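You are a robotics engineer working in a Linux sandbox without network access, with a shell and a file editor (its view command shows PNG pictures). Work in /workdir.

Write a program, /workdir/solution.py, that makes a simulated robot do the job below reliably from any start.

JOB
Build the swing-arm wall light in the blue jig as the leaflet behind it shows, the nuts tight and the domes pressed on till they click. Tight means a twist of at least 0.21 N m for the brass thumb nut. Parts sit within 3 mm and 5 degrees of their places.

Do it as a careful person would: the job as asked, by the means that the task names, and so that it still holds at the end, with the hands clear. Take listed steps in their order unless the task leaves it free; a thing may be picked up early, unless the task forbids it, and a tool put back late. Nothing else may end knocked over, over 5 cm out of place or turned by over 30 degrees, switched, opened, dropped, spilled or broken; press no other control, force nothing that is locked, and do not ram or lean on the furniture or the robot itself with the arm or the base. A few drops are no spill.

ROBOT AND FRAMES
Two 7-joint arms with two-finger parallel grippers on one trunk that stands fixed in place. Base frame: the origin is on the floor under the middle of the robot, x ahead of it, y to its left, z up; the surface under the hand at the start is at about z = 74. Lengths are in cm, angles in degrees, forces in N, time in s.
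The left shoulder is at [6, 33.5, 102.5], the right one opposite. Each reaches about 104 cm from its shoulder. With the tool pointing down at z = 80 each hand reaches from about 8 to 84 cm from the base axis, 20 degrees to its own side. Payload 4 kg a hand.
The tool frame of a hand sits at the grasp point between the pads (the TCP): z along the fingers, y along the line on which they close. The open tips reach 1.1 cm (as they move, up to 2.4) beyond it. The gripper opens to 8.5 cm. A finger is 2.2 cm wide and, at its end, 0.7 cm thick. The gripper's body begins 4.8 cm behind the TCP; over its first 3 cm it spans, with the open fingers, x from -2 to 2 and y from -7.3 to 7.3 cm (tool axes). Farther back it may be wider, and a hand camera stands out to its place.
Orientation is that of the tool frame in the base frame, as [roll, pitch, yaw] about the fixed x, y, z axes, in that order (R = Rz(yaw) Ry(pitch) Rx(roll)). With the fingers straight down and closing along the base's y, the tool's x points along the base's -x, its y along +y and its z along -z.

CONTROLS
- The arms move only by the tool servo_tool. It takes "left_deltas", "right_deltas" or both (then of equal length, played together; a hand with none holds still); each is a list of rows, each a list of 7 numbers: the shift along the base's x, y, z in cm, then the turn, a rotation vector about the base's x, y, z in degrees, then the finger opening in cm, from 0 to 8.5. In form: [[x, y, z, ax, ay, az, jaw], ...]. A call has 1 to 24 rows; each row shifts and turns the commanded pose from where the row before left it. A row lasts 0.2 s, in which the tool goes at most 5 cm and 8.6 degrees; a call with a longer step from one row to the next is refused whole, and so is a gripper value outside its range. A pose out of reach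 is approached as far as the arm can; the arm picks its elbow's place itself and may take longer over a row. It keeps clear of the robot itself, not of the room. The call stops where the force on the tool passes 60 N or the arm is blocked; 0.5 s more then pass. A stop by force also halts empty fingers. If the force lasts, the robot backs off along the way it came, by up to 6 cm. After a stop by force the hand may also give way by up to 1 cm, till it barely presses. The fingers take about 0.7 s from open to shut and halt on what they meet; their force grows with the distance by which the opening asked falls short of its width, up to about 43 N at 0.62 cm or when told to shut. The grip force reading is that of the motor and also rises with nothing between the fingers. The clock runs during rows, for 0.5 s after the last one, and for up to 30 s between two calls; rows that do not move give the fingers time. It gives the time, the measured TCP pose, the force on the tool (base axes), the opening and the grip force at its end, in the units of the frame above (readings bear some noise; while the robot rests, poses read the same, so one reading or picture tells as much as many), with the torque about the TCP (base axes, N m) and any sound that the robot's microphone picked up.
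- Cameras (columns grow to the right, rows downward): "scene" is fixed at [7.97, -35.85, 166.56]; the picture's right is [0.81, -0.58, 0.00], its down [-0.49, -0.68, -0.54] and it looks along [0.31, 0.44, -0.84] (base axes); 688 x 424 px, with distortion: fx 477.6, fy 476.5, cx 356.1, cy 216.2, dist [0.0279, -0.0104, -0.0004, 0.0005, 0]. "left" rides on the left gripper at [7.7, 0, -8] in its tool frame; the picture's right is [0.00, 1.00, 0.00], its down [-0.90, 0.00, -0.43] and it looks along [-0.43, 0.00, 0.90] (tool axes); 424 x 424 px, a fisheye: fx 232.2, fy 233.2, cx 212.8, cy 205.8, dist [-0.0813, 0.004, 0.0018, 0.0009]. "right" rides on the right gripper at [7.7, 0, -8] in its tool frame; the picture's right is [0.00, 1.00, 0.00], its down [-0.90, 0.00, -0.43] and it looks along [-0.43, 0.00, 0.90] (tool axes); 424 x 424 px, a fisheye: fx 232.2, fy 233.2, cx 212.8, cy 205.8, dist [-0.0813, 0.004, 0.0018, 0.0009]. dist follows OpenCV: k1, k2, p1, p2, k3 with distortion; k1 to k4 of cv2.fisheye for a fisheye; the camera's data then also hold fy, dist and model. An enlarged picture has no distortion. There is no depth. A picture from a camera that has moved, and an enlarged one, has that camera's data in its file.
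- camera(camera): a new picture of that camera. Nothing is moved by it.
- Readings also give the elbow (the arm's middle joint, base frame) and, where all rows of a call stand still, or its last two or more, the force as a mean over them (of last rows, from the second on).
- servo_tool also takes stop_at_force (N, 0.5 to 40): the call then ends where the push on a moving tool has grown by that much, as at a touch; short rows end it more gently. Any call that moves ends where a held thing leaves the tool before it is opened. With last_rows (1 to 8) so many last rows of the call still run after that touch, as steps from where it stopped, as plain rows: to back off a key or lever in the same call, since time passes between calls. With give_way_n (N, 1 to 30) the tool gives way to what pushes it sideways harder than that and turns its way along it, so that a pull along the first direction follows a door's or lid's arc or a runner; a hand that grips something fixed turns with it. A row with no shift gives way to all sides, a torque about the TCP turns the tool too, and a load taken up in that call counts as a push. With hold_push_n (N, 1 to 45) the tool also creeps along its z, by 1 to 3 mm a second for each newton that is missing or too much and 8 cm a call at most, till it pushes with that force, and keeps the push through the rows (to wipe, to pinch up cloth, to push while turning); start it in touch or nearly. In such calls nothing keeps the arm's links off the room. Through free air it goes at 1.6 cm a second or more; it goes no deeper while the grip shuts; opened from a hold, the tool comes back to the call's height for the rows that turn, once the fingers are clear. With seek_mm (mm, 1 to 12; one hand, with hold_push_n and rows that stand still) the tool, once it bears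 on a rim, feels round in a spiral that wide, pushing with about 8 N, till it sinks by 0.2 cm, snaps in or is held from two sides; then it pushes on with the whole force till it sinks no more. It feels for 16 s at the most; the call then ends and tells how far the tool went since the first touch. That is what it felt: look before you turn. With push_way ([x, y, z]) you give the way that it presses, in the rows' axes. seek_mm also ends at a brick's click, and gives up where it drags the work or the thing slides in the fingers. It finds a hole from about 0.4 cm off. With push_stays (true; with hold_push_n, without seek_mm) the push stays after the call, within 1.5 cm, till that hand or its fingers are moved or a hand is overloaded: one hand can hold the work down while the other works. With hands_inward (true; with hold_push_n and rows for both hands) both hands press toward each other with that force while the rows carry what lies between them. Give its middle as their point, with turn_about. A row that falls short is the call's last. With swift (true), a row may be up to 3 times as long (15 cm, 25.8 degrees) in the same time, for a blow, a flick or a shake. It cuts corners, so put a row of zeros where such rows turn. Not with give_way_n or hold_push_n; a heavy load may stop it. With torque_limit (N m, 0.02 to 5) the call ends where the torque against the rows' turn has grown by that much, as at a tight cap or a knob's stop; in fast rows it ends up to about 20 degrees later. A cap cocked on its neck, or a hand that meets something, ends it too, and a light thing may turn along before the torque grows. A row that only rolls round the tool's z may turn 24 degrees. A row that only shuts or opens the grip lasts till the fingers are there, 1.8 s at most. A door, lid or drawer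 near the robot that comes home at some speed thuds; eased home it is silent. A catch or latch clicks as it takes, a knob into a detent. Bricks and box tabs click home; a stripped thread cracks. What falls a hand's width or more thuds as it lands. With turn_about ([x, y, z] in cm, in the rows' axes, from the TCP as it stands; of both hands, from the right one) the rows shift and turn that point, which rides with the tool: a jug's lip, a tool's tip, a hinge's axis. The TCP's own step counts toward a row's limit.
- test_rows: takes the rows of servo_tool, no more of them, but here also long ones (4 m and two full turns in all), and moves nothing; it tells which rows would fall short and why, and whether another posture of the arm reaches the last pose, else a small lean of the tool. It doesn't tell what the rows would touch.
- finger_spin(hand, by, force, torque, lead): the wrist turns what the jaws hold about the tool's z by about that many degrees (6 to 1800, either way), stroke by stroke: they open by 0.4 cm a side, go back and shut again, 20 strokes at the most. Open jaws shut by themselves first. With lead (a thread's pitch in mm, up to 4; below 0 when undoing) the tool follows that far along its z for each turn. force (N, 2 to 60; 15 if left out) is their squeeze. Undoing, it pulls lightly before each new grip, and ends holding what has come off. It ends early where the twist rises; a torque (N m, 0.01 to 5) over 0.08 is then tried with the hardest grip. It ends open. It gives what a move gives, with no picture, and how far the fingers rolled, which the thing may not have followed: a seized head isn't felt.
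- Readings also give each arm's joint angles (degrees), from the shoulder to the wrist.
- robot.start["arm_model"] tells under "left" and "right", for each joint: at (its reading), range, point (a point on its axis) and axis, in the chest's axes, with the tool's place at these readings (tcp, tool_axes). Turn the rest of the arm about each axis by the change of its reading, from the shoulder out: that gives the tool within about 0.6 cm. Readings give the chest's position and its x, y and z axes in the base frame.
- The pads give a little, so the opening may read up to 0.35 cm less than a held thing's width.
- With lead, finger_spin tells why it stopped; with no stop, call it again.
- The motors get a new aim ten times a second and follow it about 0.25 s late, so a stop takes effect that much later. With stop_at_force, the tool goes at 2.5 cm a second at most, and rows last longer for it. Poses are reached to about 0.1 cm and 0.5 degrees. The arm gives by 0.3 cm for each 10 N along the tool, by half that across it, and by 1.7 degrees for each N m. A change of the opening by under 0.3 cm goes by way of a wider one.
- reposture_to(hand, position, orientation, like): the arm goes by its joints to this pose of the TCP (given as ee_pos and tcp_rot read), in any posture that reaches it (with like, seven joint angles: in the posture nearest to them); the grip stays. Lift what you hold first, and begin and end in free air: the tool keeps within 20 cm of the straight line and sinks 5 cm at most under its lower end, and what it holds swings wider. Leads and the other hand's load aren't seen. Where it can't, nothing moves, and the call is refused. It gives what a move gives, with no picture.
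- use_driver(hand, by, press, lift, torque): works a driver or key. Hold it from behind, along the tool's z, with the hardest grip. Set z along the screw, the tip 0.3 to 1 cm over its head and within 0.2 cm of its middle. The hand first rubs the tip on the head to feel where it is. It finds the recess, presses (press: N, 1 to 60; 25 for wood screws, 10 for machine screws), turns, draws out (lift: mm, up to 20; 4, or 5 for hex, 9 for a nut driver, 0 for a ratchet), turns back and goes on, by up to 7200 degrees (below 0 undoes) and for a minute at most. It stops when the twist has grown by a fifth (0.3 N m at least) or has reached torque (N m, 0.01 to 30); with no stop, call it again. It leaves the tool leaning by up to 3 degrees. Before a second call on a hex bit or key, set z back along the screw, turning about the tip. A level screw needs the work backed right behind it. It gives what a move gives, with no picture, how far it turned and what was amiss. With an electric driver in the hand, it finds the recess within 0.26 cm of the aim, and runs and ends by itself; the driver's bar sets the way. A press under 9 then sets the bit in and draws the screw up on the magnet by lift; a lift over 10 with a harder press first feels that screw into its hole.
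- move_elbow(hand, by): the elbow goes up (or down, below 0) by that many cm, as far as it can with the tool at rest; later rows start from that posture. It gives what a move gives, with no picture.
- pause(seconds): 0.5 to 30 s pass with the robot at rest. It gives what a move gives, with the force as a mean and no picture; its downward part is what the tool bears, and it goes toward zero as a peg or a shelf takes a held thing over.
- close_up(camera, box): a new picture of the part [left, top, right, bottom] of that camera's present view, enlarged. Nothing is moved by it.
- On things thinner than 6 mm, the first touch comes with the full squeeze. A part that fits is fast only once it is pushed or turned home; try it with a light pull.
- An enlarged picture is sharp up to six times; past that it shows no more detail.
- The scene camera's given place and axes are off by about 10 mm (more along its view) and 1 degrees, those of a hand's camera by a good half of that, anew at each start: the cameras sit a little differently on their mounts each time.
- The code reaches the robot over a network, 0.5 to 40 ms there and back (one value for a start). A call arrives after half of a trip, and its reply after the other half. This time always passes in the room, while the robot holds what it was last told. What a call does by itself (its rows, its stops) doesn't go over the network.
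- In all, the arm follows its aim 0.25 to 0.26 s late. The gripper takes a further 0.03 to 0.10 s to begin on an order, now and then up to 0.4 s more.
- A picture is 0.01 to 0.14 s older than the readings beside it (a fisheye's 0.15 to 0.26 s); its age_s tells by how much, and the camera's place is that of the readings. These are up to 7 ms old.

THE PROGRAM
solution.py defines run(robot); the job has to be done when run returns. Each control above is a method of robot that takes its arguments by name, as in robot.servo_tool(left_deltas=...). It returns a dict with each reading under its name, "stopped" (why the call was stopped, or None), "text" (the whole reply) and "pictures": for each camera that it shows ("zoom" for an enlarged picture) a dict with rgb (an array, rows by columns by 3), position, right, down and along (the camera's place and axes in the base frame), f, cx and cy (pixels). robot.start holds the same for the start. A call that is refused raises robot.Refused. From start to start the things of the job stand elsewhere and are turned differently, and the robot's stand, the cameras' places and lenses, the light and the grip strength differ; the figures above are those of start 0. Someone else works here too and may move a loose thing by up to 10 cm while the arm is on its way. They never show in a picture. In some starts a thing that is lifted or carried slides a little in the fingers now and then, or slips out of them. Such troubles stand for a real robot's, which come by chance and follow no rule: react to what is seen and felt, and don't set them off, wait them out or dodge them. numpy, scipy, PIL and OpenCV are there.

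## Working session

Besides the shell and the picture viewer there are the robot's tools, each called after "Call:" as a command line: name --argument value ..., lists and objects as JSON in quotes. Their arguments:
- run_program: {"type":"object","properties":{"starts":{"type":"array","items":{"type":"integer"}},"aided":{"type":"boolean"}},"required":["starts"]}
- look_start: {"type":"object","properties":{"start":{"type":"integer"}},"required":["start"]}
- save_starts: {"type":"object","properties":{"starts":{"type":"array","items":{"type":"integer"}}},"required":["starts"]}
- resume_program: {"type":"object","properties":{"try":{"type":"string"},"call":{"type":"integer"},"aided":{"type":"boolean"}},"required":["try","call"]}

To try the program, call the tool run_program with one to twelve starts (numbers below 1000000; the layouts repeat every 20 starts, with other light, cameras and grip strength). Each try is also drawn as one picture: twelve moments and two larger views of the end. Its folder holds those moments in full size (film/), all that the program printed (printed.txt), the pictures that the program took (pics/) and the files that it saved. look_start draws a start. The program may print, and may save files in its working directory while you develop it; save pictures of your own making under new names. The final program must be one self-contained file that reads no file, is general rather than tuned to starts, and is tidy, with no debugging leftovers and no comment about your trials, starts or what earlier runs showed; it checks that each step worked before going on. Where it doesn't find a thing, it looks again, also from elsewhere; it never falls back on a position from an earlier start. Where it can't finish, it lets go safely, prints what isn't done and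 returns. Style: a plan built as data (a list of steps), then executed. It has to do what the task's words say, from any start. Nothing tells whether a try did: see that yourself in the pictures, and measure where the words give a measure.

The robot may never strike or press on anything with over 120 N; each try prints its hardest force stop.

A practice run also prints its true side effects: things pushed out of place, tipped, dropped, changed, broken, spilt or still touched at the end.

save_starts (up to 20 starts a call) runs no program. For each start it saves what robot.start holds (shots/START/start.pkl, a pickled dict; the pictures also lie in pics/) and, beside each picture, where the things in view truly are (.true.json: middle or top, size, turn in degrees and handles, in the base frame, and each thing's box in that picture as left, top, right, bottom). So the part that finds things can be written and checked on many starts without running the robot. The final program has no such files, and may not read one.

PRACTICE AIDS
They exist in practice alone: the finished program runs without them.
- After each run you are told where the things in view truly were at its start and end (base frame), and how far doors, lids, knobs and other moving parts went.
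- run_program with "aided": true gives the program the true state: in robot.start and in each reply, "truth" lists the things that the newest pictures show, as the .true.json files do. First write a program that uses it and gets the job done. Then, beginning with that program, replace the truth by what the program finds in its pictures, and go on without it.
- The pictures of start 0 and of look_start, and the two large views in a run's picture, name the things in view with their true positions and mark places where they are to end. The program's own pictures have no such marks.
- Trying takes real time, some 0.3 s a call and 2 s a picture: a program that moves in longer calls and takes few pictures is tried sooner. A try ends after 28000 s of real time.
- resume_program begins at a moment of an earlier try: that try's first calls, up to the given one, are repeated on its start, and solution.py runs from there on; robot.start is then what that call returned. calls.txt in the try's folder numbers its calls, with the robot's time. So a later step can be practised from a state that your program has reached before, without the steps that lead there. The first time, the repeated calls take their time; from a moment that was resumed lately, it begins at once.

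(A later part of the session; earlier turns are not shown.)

```bash
cd /workdir && cat src/d_hand.py src/e_cell.py
```

```text
# ---------------------------------------------------------------- hands

DOWN = np.diag([-1.0, 1.0, -1.0])
CAMERA = pose((7.7, 0, -8), turn((0, -25.47, 0)) @ turn((0, 0, 90)))
WIDE_OPEN, CLEAR_HEIGHT = 8.5, 11.8


class Trouble(Exception):
    """Something did not go as planned."""


class OutOfReach(Trouble):
    """The arm came to the end of a joint's range, or too near to the robot itself."""


def tool_axes(yaw, lean=(0, 0, 0)):
    """Fingers down, turned by yaw about the vertical, then leaned by a level rotation vector."""
    return turn(lean) @ turn(yaw * Z) @ DOWN


def yaw_and_lean(axes):
    lean = turn_onto(-Z, axes[:, 2])
    return heading((turn(-lean) @ axes @ DOWN)[:, 0]), lean


def tip_depth(opening):
    """How far the fingertips reach beyond the TCP."""
    return np.sqrt(5.71 ** 2 - (3.76 - (WIDE_OPEN - opening) / 2) ** 2) - 3.24


class Hand:
    def __init__(self, cell, name, side):
        self.cell, self.name, self.side = cell, name, side
        self.shoulder = np.array(cell.robot.start["arm_model"][name]["point"][1]) + cell.reading["chest position"]
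        self.lens = cell.robot.start["pictures"][name]
        self.mount, self.wood = np.zeros(6), None
        self.jaw = WIDE_OPEN
        self.aim = self.tool
        self.load = self.site = self.hold = None

    def read(self, what):
        return self.cell.reading[f"{self.name}_{what}"]

    @property
    def tool(self):
        return pose(self.read("ee_pos"), Rotation.from_euler("xyz", self.read("tcp_rot"), degrees=True).as_matrix())

    def easy_yaw(self, place):
        """The yaw at which the last joint stands in the middle of its range."""
        return heading(place - self.shoulder) + 180 * self.side

    def wrist_turn(self, frame):
        return wrapped(yaw_and_lean(frame[:3, :3])[0] - self.easy_yaw(frame[:3, 3]))

    def aimed_yaw(self):
        """The yaw of the aim, counted the way round that the last joint has gone."""
        guess = self.easy_yaw(self.aim[:3, 3]) - self.side * self.read("joint angles")[6]
        return guess + wrapped(yaw_and_lean(self.aim[:3, :3])[0] - guess)

    def may_reach(self, frame):
        """A quick test of reach and of the joints' ranges."""
        wrist = frame[:3, 3] - 30.95 * frame[:3, 2] - self.shoulder
        reach, level = norm(wrist), norm(wrist[:2])
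        if not (26 < reach < 71.5 and level > 14 and wrist[0] > 8):
            return False
        rise = np.arctan2(wrist[2], level) - np.arccos((reach ** 2 + 31.4 ** 2 - 42.1 ** 2) / (2 * reach * 31.4))
        return angle_between(np.r_[unit(wrist[:2]) * np.cos(rise), np.sin(rise)], frame[:3, 2]) < 110

    @property
    def twisted(self):
        """Whether the shoulder stands the other way round, where its first joint soon comes to its end."""
        first, second = self.read("joint angles")[:2]
        return abs(first) > 90 or second < -15

    def poses_through(self, frames, stride, swing=8.4):
        """Poses along straight lines from the aim; the wrist turns the way round that its last joint allows."""
        poses, yaw, lean = [self.aim], self.aimed_yaw(), yaw_and_lean(self.aim[:3, :3])[1]
        for frame in frames:
            new_yaw, new_lean = yaw_and_lean(frame[:3, :3])
            here, easy = poses[-1][:3, 3], self.easy_yaw(frame[:3, 3])
            new_yaw = yaw + wrapped(new_yaw - yaw)
            if abs(new_yaw - easy) > (180 if abs(new_yaw - yaw) > 20 else 200):
                new_yaw = easy + wrapped(new_yaw - easy)
            shift, spin, bend = frame[:3, 3] - here, new_yaw - yaw, new_lean - lean
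            count = int(np.ceil(max(norm(shift) / stride, (abs(spin) + norm(bend)) / swing) - 1e-6))
            poses += [pose(here + k * shift, tool_axes(yaw + k * spin, lean + k * bend))
                      for k in np.linspace(0, 1, count + 1)[1:]]
            yaw, lean = new_yaw, new_lean
        return poses

    def rows_through(self, frames, stride, swing=8.4):
        poses = self.poses_through(frames, stride, swing)
        return [np.r_[b[:3, 3] - a[:3, 3], turn_vector(b[:3, :3] @ a[:3, :3].T), self.jaw].tolist()
                for a, b in zip(poses, poses[1:])]

    def can_go(self, *frames):
        rows = self.rows_through(frames, 50, 60)[:24]
        with contextlib.suppress(Trouble):
            return "fall short" not in self.cell.call("test_rows", **{f"{self.name}_deltas": rows})["text"]
        return False

    def play(self, rows, **options):
        """Runs the rows; tells whether the force or torque that the options name ended them."""
        for first in range(0, len(rows), 24):
            batch = rows[first:first + 24]
            stop = self.cell.call("servo_tool", **{f"{self.name}_deltas": batch}, **options)["stopped"]
            for row in batch:
                self.aim = pose(self.aim[:3, 3] + row[:3], turn(row[3:6]) @ self.aim[:3, :3])
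            shift, swing = self.error(self.aim)
            short = norm(shift) > 1.5 or norm(swing) > 4
            if stop or short:
                self.aim = self.tool
                dbg("   short:", self.name, shift, swing, self.read("joint angles"), notes(self.cell.reading)[:150])  #D
            if self.load is not None and (self.read("opening") < 0.3 or "left the tool" in str(stop)):
                kind, self.load = self.load.kind, None
                raise Trouble(f"the {kind} has slipped out of the fingers")
            if stop and not options:
                raise Trouble(stop)
            if stop or (short and "torque_limit" in options):
                return True
            if short:
                raise OutOfReach(f"the {self.name} hand fell short")
        return False

    def error(self, frame):
        tool = self.tool
        return frame[:3, 3] - tool[:3, 3], turn_vector(frame[:3, :3] @ tool[:3, :3].T)

    def move(self, *frames, stride=4.8):
        self.play(self.rows_through(frames, stride))

    def travel(self, goal):
        """Up, across and down: the empty hand goes over all parts, a load just clears what stands on its way."""
        shift, swing = self.error(goal)
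        if self.load is None and norm(shift[:2]) < 1.5 and norm(swing) < 8:
            return self.move(goal)
        poses = np.array(self.poses_through([goal], 4.2 if self.load is None else 2.5))
        heights, count = poses[:, 2, 3].copy(), np.arange(len(poses))
        if self.load is None:
            lowest = np.array([apply(frame, gripper(self.jaw).corners)[:, 2].min() for frame in poses])
            needed = heights + np.maximum(self.cell.jig[2, 3] + CLEAR_HEIGHT - lowest, 0)
        else:
            body = np.vstack([gripper(self.read("opening")).points, apply(self.hold, self.load.shape.points)])
            points = np.array([apply(frame, body) for frame in poses])
            needed = heights + (self.cell.skyline(points) - points[..., 2]).max(1) + 1.5 + self.load.shape.radius / 4
            needed[[0, -1]] = np.maximum(needed, heights)[[0, -1]]
        poses[:, 2, 3] = (needed - 2.0 * np.abs(count - count[:, None])).max(1)
        return self.move(*poses, goal, stride=4.8 if self.load is None else 3.5)

    def unwind(self, frame):
        """Goes to that pose by the joints, into the usual posture with the elbow up."""
        like = [-self.side * heading(frame[:3, 3] - self.shoulder), 20, 0, 90, 0, 70, -self.side * self.wrist_turn(frame)]
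        angles = Rotation.from_matrix(frame[:3, :3]).as_euler("xyz", degrees=True)
        self.cell.call("reposture_to", hand=self.name, position=frame[:3, 3].tolist(), orientation=angles.tolist(),
                       like=[float(angle) for angle in like])
        self.aim = self.tool

    def settle(self, frame, within=0.07):
        """Goes to a pose close by, and takes out what is left of the error there."""
        self.move(frame, stride=1.5)
        for _ in range(3):
            shift, swing = self.error(frame)
            if norm(shift[:2]) < within and norm(swing) < 0.5:
                break
            self.move(pose(self.aim[:3, 3] + 0.7 * shift, turn(0.7 * swing) @ self.aim[:3, :3]))
        dbg("   settled", _, *self.error(frame))  #D

    def feel(self, way, distance, force, stride=0.3):
        """Goes that far, the last bit slowly, or till it meets something; tells how far it got."""
        start = self.tool[:3, 3]
        slow = min(distance, 0.9)
        count = int(np.ceil((distance - slow) / stride))
        steps = [(distance - slow) / max(count, 1)] * count + [slow / 6] * 6
        self.play([[*(step * way), 0, 0, 0, self.jaw] for step in steps], stop_at_force=force)
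        return (self.tool[:3, 3] - start) @ way

    def roll(self, to, **options):
        """Turns the upright tool till the wrist's turn is that angle; tells whether a torque stopped it."""
        by = self.easy_yaw(self.aim[:3, 3]) + to - self.aimed_yaw()
        count = int(np.ceil(abs(by) / 23.9))
        return self.play([[0, 0, 0, *(-by / count * self.aim[:3, 2]), self.jaw] for _ in range(count)], **options)

    def set_jaw(self, opening):
        self.jaw = float(np.clip(opening, 0, WIDE_OPEN))
        self.play([[0, 0, 0, 0, 0, 0, self.jaw]])

    def viewpoint(self, point, distance, wrist=0.0, lean=(0, 0, 0), off=15.0):
        """The tool's pose with the camera that far from the point, which lies off degrees from the fingers' line."""
        axes = tool_axes(self.easy_yaw(point) + wrist, lean)
        return pose(point - axes @ (CAMERA[:3, 3] + distance * turn(-off * Y)[:, 2]), axes)

    def look_from(self, frame, points=None, margin=1.0):
        """A view from that pose, or from as near to it as the arm comes."""
        self.jaw = WIDE_OPEN
        with contextlib.suppress(OutOfReach):
            self.travel(frame)
        return self.picture(points, margin)

    def picture(self, points=None, margin=1.0):
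        """A new view, enlarged so that it just holds the points; the whole picture if none are given."""
        self.cell.call("pause", seconds=0.5)
        if points is None:
            shot = self.cell.call("camera", camera=self.name)["pictures"][self.name]
        else:
            whole = View(self.lens, self)
            whole.given = self.tool @ CAMERA
            pixels = whole.project(points)
            pad = margin * whole.scale(np.mean(points, axis=0))
            low, high = np.maximum(pixels.min(0) - pad, 8), np.minimum(pixels.max(0) + pad, whole.size - 8)
            if (high - low).min() < 8:
                return self.picture()
            half = max((high - low).max() / 2, 34)
            middle = np.clip((low + high) / 2, half, whole.size - half)
            window = [int(round(value)) for value in (*(middle - half), *(middle + half))]
            shot = self.cell.call("close_up", camera=self.name, box=window)["pictures"]["zoom"]
        view = View(shot, self)
        view.tool = pose(self.tool[:3, 3], view.given[:3, :3] @ CAMERA[:3, :3].T)
        view.given = view.tool @ CAMERA
        view.blockers = [(gripper(self.read("opening")), view.tool)]
        keep_view(self, view, shot)  #D
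        return view


@functools.lru_cache(maxsize=None)
def gripper_at(tenths):
    half, tip = tenths / 20, tip_depth(tenths / 10)
    solids = [box((-2, 2), (-3.8, 3.8), (-7.8, -4.8)), box((-3.8, 3.8), (-3.8, 3.8), (-16, -7.8)),
              box((-4.6, 4.6), (-4.6, 4.6), (-35, -16)), box((3.8, 10.5), (-2.5, 2.5), (-13, -8.3))]
    for side in (-1, 1):
        solids.append(box((-1.1, 1.1), (side * half, side * (half + 0.75)), (tip - 3.8, tip)))
        solids.append(np.array([(x * wide, side * y, z) for x in (-1, 1) for wide, y, z in (
            (1.1, half + 0.75, tip - 1.0), (1.4, half + 2.4, tip - 4.2), (2.0, half + 3.1, tip - 6.5),
            (2.0, min(half + 4.5, 7.3), -7.8), (2.0, 1.0, -7.8), (2.0, max(half - 1.6, 0.3), tip - 6.0),
            (1.4, half, tip - 3.8))]))
    return Shape([(BLACK, solid) for solid in solids], spacing=0.6)


def gripper(opening):
    return gripper_at(int(round(10 * np.clip(opening, 0, WIDE_OPEN))))


# ---------------------------------------------------------------- the work place


def spot_jig(views, height):
    """How well the jig's blue plate shows, and the jig's rough pose."""
    step = 0.5
    xs, ys = np.arange(10, 100, step), np.arange(-70, 70, step)
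    cells = np.stack([*np.meshgrid(xs, ys, indexing="ij"), np.full((len(xs), len(ys)), height)], -1)
    votes, count = np.zeros(cells.shape[:2]), np.zeros(cells.shape[:2])
    for view in views:
        pixels = view.project(cells)
        light, _, yellow = np.moveaxis(view.sample(pixels), -1, 0)
        seen = view.inside(pixels) & view.unblocked(cells.reshape(-1, 3)).reshape(light.shape)
        weight = seen / norm(cells - view.eye) ** 4
        votes += weight * np.clip((-yellow - 9) / 5, -1, 1)
        count += weight
    blue = (votes / np.maximum(count, 1e-12)).astype(np.float32)
    plate = JIG.solids[0]
    middle, half = plate.mean(0) * [1, 1, 0], np.ptp(plate, axis=0)[:2] / 2
    offsets = np.stack(np.meshgrid(*[np.arange(-26, 26.1, step)] * 2, indexing="ij"), -1)
    best = (-1.0, None, None)
    for yaw in range(-90, 90, 2):
        outside = (np.abs(offsets @ turn(yaw * Z)[:2, :2]) - half).max(-1)
        inner, outer = outside < 0, (outside >= 0) & (outside < 2.5)
        match = cv2.filter2D(blue, -1, (inner / inner.sum() - outer / outer.sum()) / 2, borderType=cv2.BORDER_CONSTANT)
        best = max(best, (match.max(), yaw, cells.reshape(-1, 3)[match.argmax()]), key=lambda entry: entry[0])
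    score, yaw, place = best
    return score, pose(place - PLATE_TOP * Z, turn(yaw * Z)) @ pose(-middle)


def adjust(views, mounts, frame, edges_of, tolerance):
    """One step that brings the cameras' mounts and the jig's level pose into line with the pictures."""
    found = [(view, edges) for view in views if (edges := edges_of(view, frame)) is not None]
    before = np.array(mounts)

    def moved(step):
        for mount, value in zip(mounts, before + step[4:].reshape(-1, 6)):
            mount[:] = value
        return nudged(frame, np.r_[step[:3], 0, 0, step[3]])

    def errors(step):
        jig = moved(step)
        return np.concatenate([misfit(view, edges, jig) for view, edges in found])

    weights = np.concatenate([edges.strength * 12 / len(edges.points) for _, edges in found])
    stiffness = np.r_[np.full(4, 0.01), np.tile([4, 4, 1, 4, 4, 4], len(mounts))]
    return moved(solve(errors, weights, stiffness, np.r_[np.zeros(4), before.ravel()], tolerance))


def grid(xs, ys, step):
    return np.array(list(itertools.product(np.arange(*xs, step), np.arange(*ys, step), [0.0])))


TABLE_HEIGHT = 74.0
# the wrist's turn and the tool's lean; the camera's distance, the angle off the fingers and the radius shown
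CALIBRATION_LOOKS = [(-130, 0, 30, 8, 11), (-70, 28, 21, 22, 7), (-10, 0, 19, -5, 7),
                     (60, -28, 21, 22, 7), (125, 0, 24, 25, 9)]
# the wrist's turn, the spots that the left hand looks at, and the area searched (x, y in the jig's frame)
SURVEYS = [(-90, [(0, 13), (-15, 12), (-17, 38), (1, 41)], ((-30, 14), (-56, 56))),
           (10, [(-3, 24), (2, 4), (-22, 4), (-24, 28), (-22, 54), (2, 54)], ((-34, 24), (-72, 72)))]
SURE = 0.6


class Cell:
    """The robot, and what it knows of the things before it."""

    def __init__(self, robot):
        self.robot, self.reading = robot, dict(robot.start)
        self.hands = [Hand(self, "left", 1), Hand(self, "right", -1)]
        self.jig, self.loose, self.placed, self.setbacks, self.clicks = None, [], {}, [], 0

    def call(self, control, **arguments):
        try:
            reply = getattr(self.robot, control)(**arguments)
        except self.robot.Refused as why:
            raise Trouble(f"{control} was refused ({why})") from why
        if "time" in reply:
            self.reading = reply
        self.clicks += "snap" in reply["text"] or "click" in reply["text"]
        if "heard" in reply["text"]: dbg("   sound", notes(reply)[:100])  #D
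        return reply

    def find_jig(self):
        views = []
        for hand in self.hands:
            views.append(View(hand.lens, hand))
            views[-1].blockers = [(gripper(hand.read("opening")), hand.tool)]
        for x in (50, 38, 62, None):
            score, self.jig = spot_jig(views, TABLE_HEIGHT + BOARD_HEIGHT + PLATE_TOP)
            if score > 0.6:
                return
            if x is None:
                raise Trouble("the blue jig is not to be seen")
            for hand in self.hands:
                point = np.array([x, 22.0 * hand.side, TABLE_HEIGHT])
                views.append(hand.look_from(hand.viewpoint(point, 40, -90 * hand.side)))

    def calibrate(self):
        """Each hand looks at its end of the jig from all round; that gives its camera's mount and the jig's pose."""
        views, patch = [], {hand: np.r_[POCKETS[hand.name], 3.0] + 2.0 * X for hand in self.hands}
        for hand in self.hands:
            self.make_room_for(hand)
            point = apply(self.jig, patch[hand])
            across = unit((point - hand.shoulder) * [1, 1, 0]) * hand.side
            for wrist, lean, distance, off, radius in CALIBRATION_LOOKS:
                frames = [hand.viewpoint(point, distance, wrist * hand.side, lean * share * across, off)
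                          for share in (1.0, 0.7, 0.4, 0.0)]
                views.append(hand.look_from(next(filter(hand.may_reach, frames), frames[-1]), [point], radius))
        mounts = [hand.mount for hand in self.hands]
        for reach, tolerance in ((3, 1.0), (2, 0.5), (1, 0.2), (1, 0.1)):
            self.jig = adjust(views, mounts, self.jig,
                              lambda view, jig: match_patch(view, JIG, jig, reach, patch[view.hand], 5.5), tolerance)
        for reach in (0.2, 0.15, 0.15, 0.1, 0.1, 0.1, 0.07, 0.07, 0.07):
            self.jig = adjust(views, mounts, self.jig, lambda view, jig: find_edges(view, JIG, jig, reach), reach / 2.5)
        for hand in self.hands:
            hand.wood = self.wood_colour([view for view in views if view.hand is hand])
        scores = [agreement([view], JIG, self.jig) for view in views]
        dbg("jig", self.jig[:3, 3], heading(self.jig[:3, 0]), *mounts, np.array(scores))  #D
        if np.mean(scores) < 0.3:
            raise Trouble("the pictures of the jig do not agree")

    def wood_colour(self, views):
        points = grid((-22, 9), (-39, 40), 1.0)
        points = apply(self.jig, points[JIG.gap(points) > 1.5])
        pixels = [view.project(points) for view in views]
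        pixels = [seen[view.inside(seen)].round().astype(int) for view, seen in zip(views, pixels)]
        return np.median(np.vstack([view.rgb[seen[:, 1], seen[:, 0]] for view, seen in zip(views, pixels)]), axis=0)

    def park(self, hand):
        place = hand.shoulder + [38, 14 * hand.side, 0]
        rest = pose(place, tool_axes(hand.easy_yaw(place) - 70 * hand.side))
        if hand.twisted or (norm(hand.error(rest)[0]) > 2 and not hand.can_go(rest)):
            with contextlib.suppress(OutOfReach):
                hand.move(shifted(hand.aim, max(place[2] - hand.aim[2, 3], 0) * Z))
            with contextlib.suppress(Trouble):
                hand.unwind(rest)
        if norm(hand.error(rest)[0]) > 2:
            with contextlib.suppress(OutOfReach):
                hand.travel(rest)

    def make_room_for(self, hand):
        """Takes the other hand out of the way, and this one out of an awkward posture."""
        self.park(next(other for other in self.hands if other is not hand))
        if hand.twisted:
            self.park(hand)

    def look_over(self, wrist, spots):
        views = []
        for hand in sorted(self.hands, key=lambda hand: hand.aim[2, 3]):
            self.make_room_for(hand)
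            for x, y in spots:
                point = apply(self.jig, (x, y * hand.side, 0))
                views.append(hand.look_from(hand.viewpoint(point, 35, wrist * hand.side, off=8), [point], 17))
            hand.wood = self.wood_colour(views[-len(spots):])
        return views

    def survey(self):
        """Finds the parts that are not built in yet; for missing ones it tries odd poses, then looks from elsewhere."""
        wanted = missing = Counter(slot.kind for slot in SLOTS if slot not in self.placed)
        views, found, sure = [], [], []
        for (wrist, spots, area), rests in itertools.product(SURVEYS, (USUAL_RESTS, ODD_RESTS)):
            if not missing:
                break
            layers = [self.ground(grid(*area, 0.5))]
            if rests is USUAL_RESTS:
                views += self.look_over(wrist, spots)
            else:
                layers += [apply(self.jig, grid((-12, 12), (-24, 24), 0.5) + height * Z) for height in (3, 5, 7)]
            built = [part for part in self.placed.values() if part.kind != "nut"
                     or agreement(views, part.shape, part.frame, self.around(part)) > 0.35]
            found += find_parts(views, {kind: rests[kind] for kind in missing}, layers, built + sure)
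            found = distinct(found, views, built)
            sure = [part for part in found if part.quality > SURE]
            missing = wanted - Counter(part.kind for part in sure)
            dbg("   missing", dict(missing), "%.0f" % _time.process_time())  #D
        self.loose = [part for kind in wanted for part in [part for part in found if part.kind == kind][:wanted[kind]]]
        for part in self.loose:
            self.level(part, views)
        dbg("survey", *("%s %.2f %s %.0f;" % (p.kind, p.quality, p.middle.round(1), tilt(p.frame)) for p in self.loose))  #D
        check_survey(self)  #D

    def level(self, part, views):
        """A part that seems to lie flat on what is under it is taken to do just that, if the views agree."""
        frame = pose(part.frame[:3, 3], turn(turn_onto(part.frame[:3, 2], Z)) @ part.frame[:3, :3])
        floor = self.ground(apply(inverse(self.jig), [part.middle]) * [1, 1, 0])[0, 2]
        error = frame[2, 3] + part.shape.corners[:, 2].min() - floor
        if part.kind not in SLOPES and tilt(part.frame) < (2 if part.kind == "arm" else 6) and abs(error) < 1.5:
            others = self.around(part)
            frame = fit(views, part.shape, shifted(frame, -error * Z), (0.6, 0.6, 0.005, 0.02, 0.02, 6), (0.6, *FINE),
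                        others=others)
            flat, free = (agreement(views, part.shape, either, others) for either in (frame, part.frame))
            if flat > free - (0.3 if error < 0.45 else 0.05):
                part.frame = frame

    def ground(self, spots):
        """The places on the table, the board, the jig's plate or a peg at these spots of the jig's frame."""
        raised = np.minimum(JIG.gap(spots + 0.5 * Z), PEGS.gap(spots + 0.5 * Z)) < 0
        height = np.where(raised, PLATE_TOP, np.where(BOARD.gap(spots - 0.5 * Z) < 0, 0, -BOARD_HEIGHT))
        return apply(self.jig, spots + height[:, None] * Z)

    def skyline(self, points):
        """The height of the highest known thing within a few cm of each point."""
        def cells(places):
            index = np.clip(np.round(2 * (places - self.jig[:3, 3])) + 200, 0, 399).astype(int)
            return index[..., 0], index[..., 1]
        tops = np.vstack([apply(frame, shape.points) for shape, frame in self.things() if shape is not TABLE])
        field = np.full((400, 400), self.jig[2, 3] + PLATE_TOP)
        np.maximum.at(field, cells(tops), tops[:, 2])
        return cv2.dilate(field, cv2.getStructuringElement(cv2.MORPH_ELLIPSE, (11, 11)))[cells(points)]

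    def over_jig(self, points):
        return JIG.gap(apply(inverse(self.jig), points) * [1, 1, 0] + 0.5 * Z).min() < 0

    def things(self, *but):
        """The shapes and poses of all that is known to stand here."""
        parts = [part for part in [*self.loose, *self.placed.values()] if not any(part is other for other in but)]
        return [(shape, self.jig) for shape in (JIG, PEGS, BOARD, TABLE)] + [(part.shape, part.frame) for part in parts]

    def around(self, part, *but):
        """What may hide a bit of this part."""
        return [(shape, frame) for shape, frame in self.things(part, *but) if shape not in (BOARD, TABLE)
                and norm(apply(frame, shape.middle) - part.middle) < shape.radius + part.shape.radius + 6]


def collides(tool, opening, things, margin):
    """Whether the gripper at that pose, or within the margin to its sides, would meet any of the things."""
    shape = gripper(opening)
    sideways = margin * np.array([(1, 1, 0), (1, -1, 0), (-1, 1, 0), (-1, -1, 0)])
    points = apply(tool, (shape.points[:, None] + sideways).reshape(-1, 3))
    for thing, frame in things:
        local = apply(inverse(frame), points)
        local = local[((local > thing.corners.min(0) - 0.1) & (local < thing.corners.max(0) + 0.1)).all(1)]
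        if len(local) and (thing.gap(local).min() < 0.05
                           or shape.gap(apply(inverse(tool) @ frame, thing.points[::2])).min() < 0.05):
            return True
    return False
```

```bash
cd /workdir && cat src/f_grips.py src/g_skills.py src/h_plan.py
```

```text
# ---------------------------------------------------------------- choosing a part, a hand and a grip

# The fingers close on `width` at `point` of the part, and their tips go past it by one of the overlaps. The tool may
# be turned by the spins about the part's z, by the rolls about its x, and by the pitches about the line of closing.
Site = namedtuple("Site", "width point overlaps spins rolls pitches")
ANY_SPIN, SOME_ROLL = range(0, 360, 15), (0, 10, -10, 20, -20, 32, -32)
SITES = {
    "pivot": Site(1.0, (0, 0, 4.6), (1.3,), ANY_SPIN, (0,), (0, 12, -12, 24, -24)),
    "washer": Site(4.0, (0, 0, 0), (0.4, 0.09), ANY_SPIN, (0,), (0,)),
    "nut": Site(2.8, (0, 0, 0), (0.35,), ANY_SPIN, (0,), (0,)),
    "dome": Site(4.6, (0, 0, 0.6), (0.38,), ANY_SPIN, (0,), (0,)),
    "arm": Site(3.6, (1.5, 0, 0), (0.65,), (0, 180), (0,), (0,)),
    "lamp": Site(2.78, (4.15, 0, 0), (0.8, 0.4), (0, 180), SOME_ROLL, (0, 8, -8)),
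    "bracket": Site(1.18, (3.85, 0, 0), (0.7, 0.35), (0, 180), SOME_ROLL, (0, 8, -8)),
}
# These will do to set a part down on a free spot, the right way up, but not to build it in.
EYE_SITES = [Site(4.6, (0, 0, 0), (0.6,), range(0, 360, 30), (0,), range(-75, 76, 15)),
             Site(1.72, (0, 0, 0), (0.6,), (0, 180), (90, -90), range(-90, 91, 15))]
ROUGH_SITES = {
    "pivot": [Site(1.0, (0, 0, 3.6), (0.8, 0.35), ANY_SPIN, (0,), range(-105, 106, 15))],
    "washer": [SITES["washer"]._replace(pitches=range(-90, 91, 15))],
    "nut": [SITES["nut"]._replace(overlaps=(0.6, 0.2), pitches=range(-90, 91, 15)),
            Site(1.3, (0, 0, 0), (0.7,), range(0, 360, 180), (90, -90), range(0, 360, 15))],
    "dome": [SITES["dome"]._replace(overlaps=(0.7, 0.35), pitches=range(-180, 180, 10))],
    "arm": [SITES["arm"]._replace(point=(x, 0, 0), pitches=(0, 15, -15)) for x in (1.5, -1.0, 4.0, -3.5)],
    **{kind: [*(SITES[kind]._replace(point=(x, 0, 0), rolls=range(-120, 121, 12), pitches=(0, 20, -20))
                for x in places), *EYE_SITES]
       for kind, places in (("lamp", (4.15, 5.3, 6.4)), ("bracket", (3.85, 5.0, 6.0)))},
}
# A part that is let go at up to this tilt falls back into its usual rest.
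SELF_RIGHTING = 42
Choice = namedtuple("Choice", "cost part hand site grip opening target", defaults=(None, None))


def seats(cell, slot):
    """The poses in which the part for this slot may end."""
    def centre(pocket):
        pivot = cell.placed.get(PIVOTS[pocket])
        place = apply(cell.jig, (*POCKETS[pocket], slot.height))
        return place if pivot is None or slot.kind == "pivot" else np.r_[pivot.frame[:2, 3], place[2]]

    ends = [centre(pocket) for pocket in slot.pockets]
    if slot.kind == "arm":
        yaws = [heading(ends[1] - ends[0])]
    elif slot.kind in SLOPES:
        yaws = [heading(apply(cell.jig, (*FORKS[slot.pockets[0]], 0)) - ends[0])]
    else:
        yaws = heading(cell.jig[:3, 0]) + np.arange(0, 360, 180 if slot.kind == "pivot" else 15)
    return [pose(np.mean(ends, axis=0), turn(yaw * Z)) for yaw in yaws]


def lean_of(tool):
    return 180 - tilt(tool)


def strain(hand, tool):
    """How awkward that pose is for the arm; infinite if it, or the way in to it, is out of reach."""
    if tool[2, 2] > -0.05 or not (hand.may_reach(tool) and hand.may_reach(shifted(tool, 10 * Z))):
        return np.inf
    stretch = norm(tool[:3, 3] - 30.95 * tool[:3, 2] - hand.shoulder)
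    return (hand.wrist_turn(tool) / 135) ** 4 + (lean_of(tool) / 30) ** 2 + (stretch / 66) ** 8 + (28 / stretch) ** 8


@functools.lru_cache(maxsize=None)
def grips_at(site):
    """The tool's poses in the part's frame, each with its cost."""
    grips = []
    for overlap, roll, pitch, spin in itertools.product(site.overlaps, site.rolls, site.pitches, site.spins):
        axes = turn(roll * X) @ turn(spin * Z) @ DOWN @ turn(pitch * Y)
        grips.append((pose(site.point - (tip_depth(site.width) - overlap) * axes[:, 2], axes),
                      abs(pitch) / 30 + abs(roll) / 100 + 2 * site.overlaps.index(overlap)))
    return grips


def ways_to_grip(cell, parts, sites):
    """All choices within the arms' reach. The earlier sites cost less; so do grips unlike those that have failed."""
    options = []
    for (rank, site), hand, part in itertools.product(enumerate(sites), cell.hands, parts):
        for grip, cost in grips_at(site):
            tool = part.frame @ grip
            cost += strain(hand, tool) + rank / 2 + 4 * max(0.7 - part.quality, 0)
            cost += sum(penalty for other, failed, penalty in cell.setbacks if other is hand
                        and norm(tool[:3, 3] - failed[:3, 3]) < 2 and np.trace(tool[:3, :3] @ failed[:3, :3].T) > 2.87)
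            if np.isfinite(cost):
                options.append(Choice(cost, part, hand, site, grip))
    return options


def with_opening(cell, option):
    """The option with the widest useful opening at which the fingers can come in and close; None if they cannot."""
    tool, width, things = option.part.frame @ option.grip, option.site.width, cell.things(option.part)
    if collides(option.grip, width + 0.9, [(option.part.shape, pose())], 0):
        return None
    for margin, extra in ((0.4, 0.0), (0.1, 1.5)):
        if not (collides(tool, width, things, margin) or collides(tool @ pose(-10 * Z), WIDE_OPEN, things, margin)):
            for room in (2.0, 1.4, 0.9):
                if not any(collides(tool @ pose(-back * Z), width + room, things, margin) for back in (0, 1.5, 4)):
                    return option._replace(cost=option.cost + extra + 2.0 - room, opening=width + room)
    return None


def cramped(tool, width, things):
    """Whether the fingers would have no room to let go there and draw back."""
    return any(collides(shifted(tool, 0.35 * Z) @ pose(-back * Z), width + 0.8, things, 0.05) for back in (0, 5))


def choose(cell, options, targets):
    """The best of the options for bringing a part to one of the targets; None if none will do."""
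    best = None
    options = [option._replace(cost=option.cost + norm(option.part.middle - targets[0][:3, 3]) / 6)
               for option in options]
    for option in sorted(options, key=lambda option: option.cost):
        limit, things = np.inf if best is None else best.cost, cell.things(option.part)
        if option.cost >= limit:
            break
        ends = sorted(((strain(option.hand, target @ option.grip), target) for target in targets), key=lambda end: end[0])
        if option.cost + ends[0][0] < limit and (option := with_opening(cell, option)):
            best = next((option._replace(cost=option.cost + cost, target=target) for cost, target in ends
                         if option.cost + cost < limit and not cramped(target @ option.grip, option.site.width, things)),
                        best)
    return best


def in_reach(cell, choice):
    """Asks the robot whether the arm can go the whole way; if not, that grip is not considered again."""
    start, end = choice.part.frame @ choice.grip, choice.target @ choice.grip
    cell.make_room_for(choice.hand)
    if choice.hand.can_go(start @ pose(-10 * Z), start, shifted(start, 5 * Z), shifted(end, 9 * Z), end):
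        return True
    dbg("   out of reach", choice.hand.name, start[:3, 3], cell.last_text[:200])  #D
    cell.setbacks.append((choice.hand, start, np.inf))
    return False


def free_rests(cell, part, on_plate):
    """Poses in which the part would rest by itself on the board, or also on the jig's plate; roomy, near ones first."""
    spots, rests = grid((-19, 7), (-36, 37), 2.0), []
    for yaw in range(0, 360, 30):
        axes = turn(yaw * Z) @ turn(SLOPES.get(part.kind, 0) * Y)
        corners = (part.shape.corners - part.shape.middle) @ axes.T
        outline = corners[ConvexHull(corners[:, :2]).vertices[::3]] * [1, 1, 0]
        offsets = np.vstack([outline * share for share in (1.15, 0.7, 0.35)])
        places = cell.ground((spots[:, None] + offsets).reshape(-1, 3)).reshape(len(spots), -1, 3)
        level = (np.ptp(places[..., 2], axis=1) < 0.01) & (on_plate | (places[:, 0, 2] < cell.jig[2, 3] + 0.5))
        things = [(shape, frame) for shape, frame in cell.things(part) if shape not in (BOARD, TABLE)]
        gaps = np.min([shape.gap(apply(inverse(frame), places[level].reshape(-1, 3) + height * Z))
                       for shape, frame in things for height in (1.3, 3.5, 5.5)], axis=0).reshape(level.sum(), -1)
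        rests += [(norm(place - part.middle) / 8 - min(gap, 4),
                   pose(place - corners[:, 2].min() * Z, cell.jig[:3, :3] @ axes) @ pose(-part.shape.middle))
                  for place, gap in zip(cell.ground(spots[level]), gaps.min(1)) if gap > 1.2]
    return [rest for _, rest in sorted(rests, key=lambda entry: entry[0])]


def set_down_at(cell, option, rest, most_tilt):
    """The option with a target over that rest, tilted if that spares the tool some lean; None if it cannot be done."""
    shape, middle = option.part.shape, pose(apply(rest, option.part.shape.middle))
    upright = turn_onto((rest @ option.grip)[:3, 2], -Z)
    target = middle @ pose(axes=turn(np.clip(norm(upright) - 20, 0, most_tilt) * unit(upright))) @ inverse(middle) @ rest
    lowest = min(apply(target, shape.corners)[:, 2].min(),
                 apply(target @ option.grip, gripper(option.site.width + 1.1).corners)[:, 2].min() - 0.1)
    target = shifted(target, (apply(rest, shape.corners)[:, 2].min() - lowest) * Z)
    tool = target @ option.grip
    if strain(option.hand, tool) < 3 + (lean_of(tool) / 30) ** 2:
        if not cramped(tool, option.site.width + 0.6, cell.things(option.part)):
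            return option._replace(target=target)
    return None


def relays(cell, part, targets, on_plate):
    """Ways to move the part to a free spot: first those that right it for the way to a target, then any other."""
    def lean_left(option):
        return max(lean_of(option.grip) - SELF_RIGHTING, 0)

    options = [option._replace(cost=option.cost + (lean_left(option) / 30) ** 2)
               for option in ways_to_grip(cell, [part], ROUGH_SITES[part.kind])]
    rests = free_rests(cell, part, on_plate)[:300]
    for most_tilt in (SELF_RIGHTING, 180):
        ranked = sorted((option for option in options if most_tilt == 180 or lean_left(option) < 86),
                        key=lambda option: option.cost if most_tilt < 180 else lean_of(part.frame @ option.grip))
        free = sorted(itertools.islice(filter(None, (with_opening(cell, option) for option in ranked)), 12),
                      key=lambda option: option.cost)
        for rest in rests if free else []:
            choice = next(filter(None, (set_down_at(cell, option, rest, most_tilt) for option in free)), None)
            if choice and choose(cell, ways_to_grip(cell, [Part(part.kind, rest)], [SITES[part.kind]]), targets):
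                yield choice


# ---------------------------------------------------------------- picking and placing

# How far above its final height a part may be let go, if that is more than a little.
PROUD = {"washer": 0.9, "nut": 1.3, "dome": 0.9}


def track(cell, part, views):
    """Measures a loose part's pose anew."""
    lean = 1.0 if part.kind in ROUND + ("arm",) and tilt(part.frame) < 5 else 4.0
    others = cell.around(part)
    part.frame = fit(views, part.shape, part.frame, (0.6, 0.6, 0.4, lean, lean, 6), (0.6, *FINE), others=others)
    cell.level(part, views)
    part.quality = agreement(views[-1:], part.shape, part.frame, others)
    dbg("   track", views[-1].number, part.kind, part.middle, tilt(part.frame), heading(part.frame[:3, 0]), part.quality)  #D
    keep_fit(views[-1], part.kind, part.frame)  #D
    if part.quality < 0.45:
        raise Trouble(f"the {part.kind} is not where it was")


def pick(cell, choice):
    _, part, hand, site, grip, opening = choice
    dbg("PICK", part.kind, hand.name, part.middle, choice.cost, opening, site.point, *yaw_and_lean(grip[:3, :3]))  #D
    cell.make_room_for(hand)
    hand.jaw = WIDE_OPEN
    hand.travel(part.frame @ grip @ pose(-10 * Z))
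    views = [hand.picture(part.corners, 1.5)]
    track(cell, part, views)
    hand.jaw = opening
    back = 5.0 if part.kind == "pivot" else 3.2
    hand.move(part.frame @ grip @ pose(-back * Z), stride=3.0)
    views.append(hand.picture(part.corners, 0.8))
    track(cell, part, views)
    tool = part.frame @ grip
    hand.settle(tool @ pose(-back * Z), within=0.1)
    distance = hand.error(tool)[0] @ tool[:3, 2]
    if hand.feel(tool[:3, 2], distance, 5, stride=0.45) < distance - 0.35:
        raise Trouble(f"the fingers met something on their way round the {part.kind}")
    hand.set_jaw(0)
    dbg("   gripped", part.kind, hand.read("opening"), hand.read("grasp_force"), *hand.error(tool), hand.read("force"))  #D
    if abs(hand.read("opening") - site.width + 0.1) > 0.45:
        raise Trouble(f"the fingers did not close on the {part.kind}")
    hand.load, hand.site, hand.hold, hand.taken_at = part, site, inverse(hand.tool) @ part.frame, part.frame
    hand.hold[1, 3] -= apply(hand.hold, site.point)[1]
    cell.loose.remove(part)
    hand.move(shifted(hand.aim, 2.5 * Z), stride=1.25)


def look_at_load(hand, also):
    """Measures how the part sits in the fingers, even if it has slid or swung; gives a view that holds `also` too."""
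    part = hand.load
    for margin in (1.0, 3.0, 1.0):
        view = hand.picture(np.vstack([apply(hand.tool @ hand.hold, part.shape.corners), also]), margin)
        about, frame = view.tool @ pose(apply(hand.hold, hand.site.point)), view.tool @ hand.hold
        if margin > 1:
            moves = [np.array([0, 0, z, 0, pitch, 0]) for z in (0, 0.9, 1.8) for pitch in (0, -12, 12, -25, 25, -40, 40)]
            fits = [fit([view], part.shape, nudged(about, move) @ inverse(about) @ frame, (0.6, 0.1, 0.6, 8, 10, 12),
                        (1.2, 1.0, 0.8, 0.6, *FINE), about @ pose(move[:3])) for move in moves]
            frame = max(fits, key=lambda frame: agreement([view], part.shape, frame))
        else:
            leeway = (0.5, 0.1, 0.4, 3, 4 if part.kind == "dome" else 8, 5)
            frame = fit([view], part.shape, frame, leeway, (0.5, *FINE), about)
        quality = agreement([view], part.shape, frame)
        change = inverse(about) @ frame @ inverse(hand.hold) @ inverse(view.tool) @ about  #D
        dbg("   held", view.number, part.kind, "moved", change[:3, 3], turn_vector(change[:3, :3]), quality)  #D
        keep_fit(view, part.kind, frame)  #D
        if quality > 0.6:
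            hand.hold = inverse(view.tool) @ frame
            view.blockers.append((part.shape, frame))
            if margin == 1 and quality > 0.68:
                return view
    if quality > 0.6:
        return view
    raise Trouble(f"the {part.kind} cannot be made out in the fingers")


def look_at_pivots(cell, slot, view):
    """Measures anew where the tips of the slot's pivots are, if they show well."""
    for pivot in (cell.placed[PIVOTS[pocket]] for pocket in slot.pockets):
        others = cell.around(pivot)
        frame = fit([view], pivot.shape, pivot.frame, (0.1, 0.1, 0.02, 0.8, 0.8, 2), (0.3, 0.2, 0.15, 0.1, 0.07),
                    pose(pivot.frame[:3, 3]), others)
        tip = apply(frame, (PIVOT_HEIGHT + 0.05) * Z)
        dbg("   pivot", view.number, tip[:2] - pivot.frame[:2, 3], tilt(frame), view.unblocked(tip[None], others)[0], agreement([view], pivot.shape, frame, others))  #D
        keep_fit(view, "pivot", frame)  #D
        if view.unblocked(tip[None], others)[0] and agreement([view], pivot.shape, frame, others) > 0.4:
            pivot.frame[:2, 3] = tip[:2]


def past_load(hand, tool, points):
    """A pose beside that one from which the camera sees the points past the fingers and their load."""
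    def hidden(frame):
        eye = apply(frame, CAMERA[:3, 3])
        return sum(np.isfinite(shape.hits(apply(inverse(at), eye), apply(inverse(at), points), 0.7)).any(0).sum()
                   for shape, at in ((gripper(hand.read("opening")), frame), (hand.load.shape, frame @ hand.hold)))
    steps = [(0, 0), (-1, 0), (-2, 0), (-3, 0), (0, 3.5), (0, -3.5), (0, 5), (0, -5)]
    frames = [shifted(tool, tool[:3, :2] @ step * [1, 1, 0]) for step in steps]
    return min(filter(hand.may_reach, frames), key=hidden, default=tool)


def best_seat(cell, hand, targets):
    """Of the poses in which the held part may end, the one that suits the hand best."""
    things = cell.things()

    def cost(seat):
        tool = seat @ inverse(hand.hold)
        return (strain(hand, tool) + norm(hand.error(tool)[1]) / 150
                + 5 * cramped(tool, hand.site.width, things))
    seat = min(targets, key=cost)
    if not np.isfinite(cost(seat)):
        raise Trouble(f"the {hand.load.kind}'s place is out of reach with this grip")
    return seat


def lower(hand, seat):
    """Lowers the held part toward the seat till it bears; tells how far above the seat it is then."""
    def height():
        return (hand.tool @ hand.hold)[2, 3] - seat[2, 3]
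    hand.feel(-Z, height() + 0.25, 6)
    dbg("   lowered", hand.load.kind, "left", height(), (hand.tool @ hand.hold)[:2, 3] - seat[:2, 3], hand.read("force"))  #D
    return height()


def seek(hand, seat):
    """Feels round for the way in and pushes on; tells how far above the seat the held part is then."""
    hand.cell.call("servo_tool", **{f"{hand.name}_deltas": [[0] * 7] * 2}, hold_push_n=8, seek_mm=4, push_way=[0, 0, -1])
    hand.aim = hand.tool
    dbg("   sought", (hand.tool @ hand.hold)[:3, 3] - seat[:3, 3], hand.read("force"), notes(hand.cell.reading)[:150])  #D
    return (hand.tool @ hand.hold)[2, 3] - seat[2, 3]


def insert(cell, hand, slot):
    """Brings the held part down into its slot; gives the pose that it has there."""
    part = hand.load
    entry = PIVOTS["left"].height + (BASE_HEIGHT if slot.kind == "pivot" else PIVOT_HEIGHT)
    rise = entry - slot.height - part.shape.solids[0][:, 2].min()
    tips = apply(cell.jig, [(*POCKETS[pocket], entry) for pocket in slot.pockets])
    for _ in range(3):
        above = shifted(best_seat(cell, hand, seats(cell, slot)), (rise + 3.5) * Z) @ inverse(hand.hold)
        hand.travel(above if slot.kind == "pivot" else past_load(hand, above, tips))
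        view = look_at_load(hand, np.vstack([tips, tips - 2 * Z]))
        if slot.kind != "pivot":
            look_at_pivots(cell, slot, view)
        seat = best_seat(cell, hand, seats(cell, slot))
        above = shifted(seat, (rise + 0.6) * Z) @ inverse(hand.hold)
        hand.move(shifted(above, 1.5 * Z), stride=2.0)
        hand.settle(above)
        for way_down in (lower, seek):
            height = way_down(hand, seat)
            if height < PROUD.get(slot.kind, 0.45):
                return shifted(seat, height * Z) if slot.kind in ("nut", "dome") else seat
    raise Trouble(f"the {slot.kind} does not go down into its place")


def let_go(hand):
    """Opens the fingers a little and draws them back."""
    hand.load = None
    hand.set_jaw(hand.read("opening") + 1.1)
    hand.move(shifted(hand.aim, -5.5 * hand.aim[:3, 2]), stride=2.0)


def confirm(cell, hand, slot, part):
    """Looks whether the part sits in the slot, and notes it down if so."""
    cell.placed.pop(slot, None)
    view, others = hand.picture(part.corners, 1.0), cell.around(part)
    leeway = (0.3, 0.3, 0.02, 0.1, 0.1, 3) if slot.kind == "pivot" else (0.1, 0.1, 0.3, 1, 1, 2)
    frame = fit([view], part.shape, part.frame, leeway, FINE, pose(part.frame[:3, 3]), others)
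    quality = agreement([view], part.shape, frame, others)
    dbg("   confirm", view.number, slot, frame[:3, 3] - part.frame[:3, 3], frame[2, 3] - cell.jig[2, 3], turn_vector(frame[:3, :3] @ part.frame[:3, :3].T), quality)  #D
    keep_fit(view, part.kind, frame)  #D
    height = frame[2, 3] - cell.jig[2, 3] - slot.height
    if quality > 0.45 and -0.4 < height < PROUD.get(slot.kind, 0.4) and tilt(frame) < 5:
        part.frame, cell.placed[slot] = frame, part
        if slot.kind not in ("pivot", "dome"):
            look_at_pivots(cell, slot, view)
    return slot in cell.placed


def put_down(hand, seat):
    hand.travel(shifted(seat, 7.0 * Z) @ inverse(hand.hold))
    lower(hand, seat)
    let_go(hand)


def make_handy(cell, parts, targets):
    """Moves one of the parts to a free spot from which it can be brought to a target."""
    kind = parts[0].kind
    for part, site in itertools.product(parts, [SITES[kind], *ROUGH_SITES.get(kind, [])]):
        options = [option for option in ways_to_grip(cell, [part], site)
                   if free_opening(part.frame @ option.grip, site.width, cell.things(part), 0.1)]
        for rest in free_rests(cell, part, targets[0][:3, 3])[:150] if options else []:
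            first = choose(cell, options, [rest])
            if first and choose(cell, ways_to_grip(cell, [Part(kind, rest)], SITES[kind]), targets):
                dbg("RELAY to", rest[:3, 3], heading(rest[:3, 0]))  #D
                pick(cell, first)
                put_down(first.hand, rest)
                return cell.survey()
    raise Trouble(f"no {kind} can be gripped and brought to its place")


def put_on(cell, slot):
    for _ in range(3):
        parts = [part for part in cell.loose if part.kind == slot.kind]
        if not parts:
            raise Trouble(f"no {slot.kind} is to be seen")
        choice = choose(cell, ways_to_grip(cell, parts, SITES[slot.kind]), seats(cell, slot))
        if choice:
            break
        make_handy(cell, parts, seats(cell, slot))
    else:
        raise Trouble(f"the {slot.kind} does not come to lie so that it can be gripped")
    part, hand = choice.part, choice.hand
    dbg("STEP", *slot)  #D
    pick(cell, choice)
    clicks = cell.clicks
    part.frame = insert(cell, hand, slot)
    part.fast = slot.kind == "dome" and cell.clicks > clicks
    let_go(hand)
    if not confirm(cell, hand, slot, part):
        raise Trouble(f"the {slot.kind} is not seen in its place")


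# ---------------------------------------------------------------- tightening and pressing

TIGHT, STROKE = 0.3, 155


def upright(hand, place, wrist=0.0):
    return pose(place, tool_axes(hand.easy_yaw(place) + wrist))


def hand_for(cell, place):
    """The hand that works best, fingers down, at that place; the other one is taken out of its way."""
    hand = min(cell.hands, key=lambda hand: strain(hand, upright(hand, place)) + norm(hand.aim[:3, 3] - place) / 30)
    cell.make_room_for(hand)
    return hand


def tighten(cell, slot):
    """Runs the nut down with a light grip, which slips before the thread can suffer, then tries it for tightness."""
    nut, grip = cell.placed[slot], SITES["nut"]
    lowest = seats(cell, slot)[0][:3, 3] + (tip_depth(grip.width) - grip.overlaps[0]) * Z
    height = nut.frame[2, 3] - cell.jig[2, 3] - slot.height
    hand = hand_for(cell, lowest)
    hand.jaw = grip.width + 0.9
    hand.travel(upright(hand, lowest + (height + 3) * Z, hand.wrist_turn(hand.aim)))
    for _ in range(12):
        hand.roll(STROKE)
        hand.settle(upright(hand, lowest + max(height, 0) * Z, STROKE), within=0.15)
        hand.set_jaw(grip.width - 0.25)
        stop = hand.roll(-STROKE, torque_limit=0.1)
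        dbg("   stroke", height, hand.tool[:3, 3] - lowest, hand.read("opening"), hand.read("grasp_force"), hand.read("wrist_torque"), hand.read("joint angles"))  #D
        hand.set_jaw(grip.width + 0.9)
        height -= NUT_LEAD * (STROKE - hand.wrist_turn(hand.aim)) / 360
        if stop or height < -0.2:
            hand.roll(60)
            reply = cell.call("finger_spin", hand=hand.name, by=360, torque=TIGHT, lead=10 * NUT_LEAD)
            dbg("   spin", hand.tool[:3, 3] - lowest, notes(reply))  #D
            hand.aim = hand.tool
            if "twist" in reply["text"] and "torque asked for" in reply["text"]:
                break
    else:
        raise Trouble("the nut does not come tight")
    hand.move(shifted(hand.aim, 5 * Z), stride=2.0)
    nut.frame = seats(cell, slot)[0]
    if not confirm(cell, hand, slot, nut) or nut.frame[2, 3] - cell.jig[2, 3] > slot.height + 0.3:
        raise Trouble("the nut is not seen down on the eye")
    nut.fast = True


def press(cell, slot):
    """Pushes on the dome with the shut fingertips till it clicks."""
    dome = cell.placed[slot]
    home = seats(cell, slot)[0][:3, 3] + (DOME_HEIGHT + tip_depth(0)) * Z
    hand, clicks = hand_for(cell, home), cell.clicks
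    hand.travel(upright(hand, home + 4 * Z, hand.wrist_turn(hand.aim)))
    hand.set_jaw(0)
    hand.settle(upright(hand, home + 1.5 * Z, hand.wrist_turn(hand.aim)), within=0.1)
    for force in (15, 30):
        if cell.clicks == clicks:
            hand.feel(-Z, 3.0, force, stride=0.2)
    height = hand.tool[2, 3] - home[2]
    dbg("   pressed", height, cell.clicks - clicks)  #D
    hand.move(shifted(hand.aim, 5 * Z), stride=2.0)
    hand.set_jaw(WIDE_OPEN)
    dome.frame = seats(cell, slot)[0]
    if not confirm(cell, hand, slot, dome) or (cell.clicks == clicks and abs(height) > 0.25):
        raise Trouble("the dome does not click on")
    dome.fast = True


# ---------------------------------------------------------------- after trouble


def free_hands(cell):
    """Puts back what is still held, and lifts the fingers out from among the parts."""
    for hand in cell.hands:
        if hand.load is not None and hand.read("opening") > 0.25:
            put_down(hand, hand.taken_at)
        elif hand.aim[2, 3] < cell.jig[2, 3] + CLEAR_HEIGHT + 3:
            let_go(hand)
        hand.load = None


def take_stock(cell, begun, round_):
    """Looks at each begun slot that no later part covers, and then for the loose parts."""
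    for slot in reversed(begun):
        if not any(set(slot.pockets) & set(other.pockets) and other.height > slot.height or
                   (slot.kind, other.kind, other.pockets) == ("nut", "dome", slot.pockets) for other in cell.placed):
            part = cell.placed.get(slot) or Part(slot.kind, seats(cell, slot)[0])
            hand = hand_for(cell, part.middle)
            hand.jaw = WIDE_OPEN
            hand.travel(hand.viewpoint(part.middle, 16 + part.shape.radius, wrapped(70 * round_, 240)))
            confirm(cell, hand, slot, part)
    cell.survey()


# ---------------------------------------------------------------- the plan, as on the leaflet

Slot = namedtuple("Slot", "kind pockets height")
Step = namedtuple("Step", "action slot")
PIVOTS = {pocket: Slot("pivot", (pocket,), 2.68) for pocket in ("right", "left", "middle")}
PLAN = [
    *(Step(put_on, slot) for slot in PIVOTS.values()),
    Step(put_on, Slot("arm", ("left", "middle"), 4.18)),
    Step(put_on, Slot("lamp", ("right",), 4.18)),
    *(Step(put_on, Slot("washer", (pocket,), 5.28)) for pocket in PIVOTS),
    Step(put_on, Slot("bracket", ("left",), 6.38)),
    Step(put_on, Slot("arm", ("right", "middle"), 6.38)),
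    *(Step(action, Slot("nut", (pocket,), 7.93)) for pocket in PIVOTS for action in (put_on, tighten)),
    *(Step(action, Slot("dome", (pocket,), 7.49)) for pocket in PIVOTS for action in (put_on, press)),
]
SLOTS = list(dict.fromkeys(step.slot for step in PLAN))
TRIES_PER_STEP = 5


def steps_left(cell):
    return [step for step in PLAN
            if step.slot not in cell.placed or (step.action is not put_on and not cell.placed[step.slot].fast)]


def work(cell):
    failures, unsure = Counter(), False
    while (steps := steps_left(cell)) and failures[steps[0]] < TRIES_PER_STEP:
        step = steps[0]
        save_state(cell)  #D
        try:
            if unsure:
                free_hands(cell)
                take_stock(cell, [slot for slot in SLOTS if slot in cell.placed or Step(put_on, slot) in failures],
                           failures[step])
            else:
                step.action(cell, step.slot)
            unsure = False
        except Trouble as why:
            print(f"{describe(step)}: {why}")
            dbg("TROUBLE", describe(step), why)  #D
            failures[step] += 1
            unsure = True


def describe(step):
    return f"{step.action.__name__.replace('_', ' ')} the {step.slot.kind} ({' and '.join(step.slot.pockets)})"


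def run(robot):
    cell = Cell(robot)
    try:
        cell.find_jig()
        cell.calibrate()
        cell.survey()
        work(cell)
        free_hands(cell)
        for hand in cell.hands:
            cell.park(hand)
    except Trouble as why:
        print(why)
    for step in steps_left(cell):
        print("not done:", describe(step))
```

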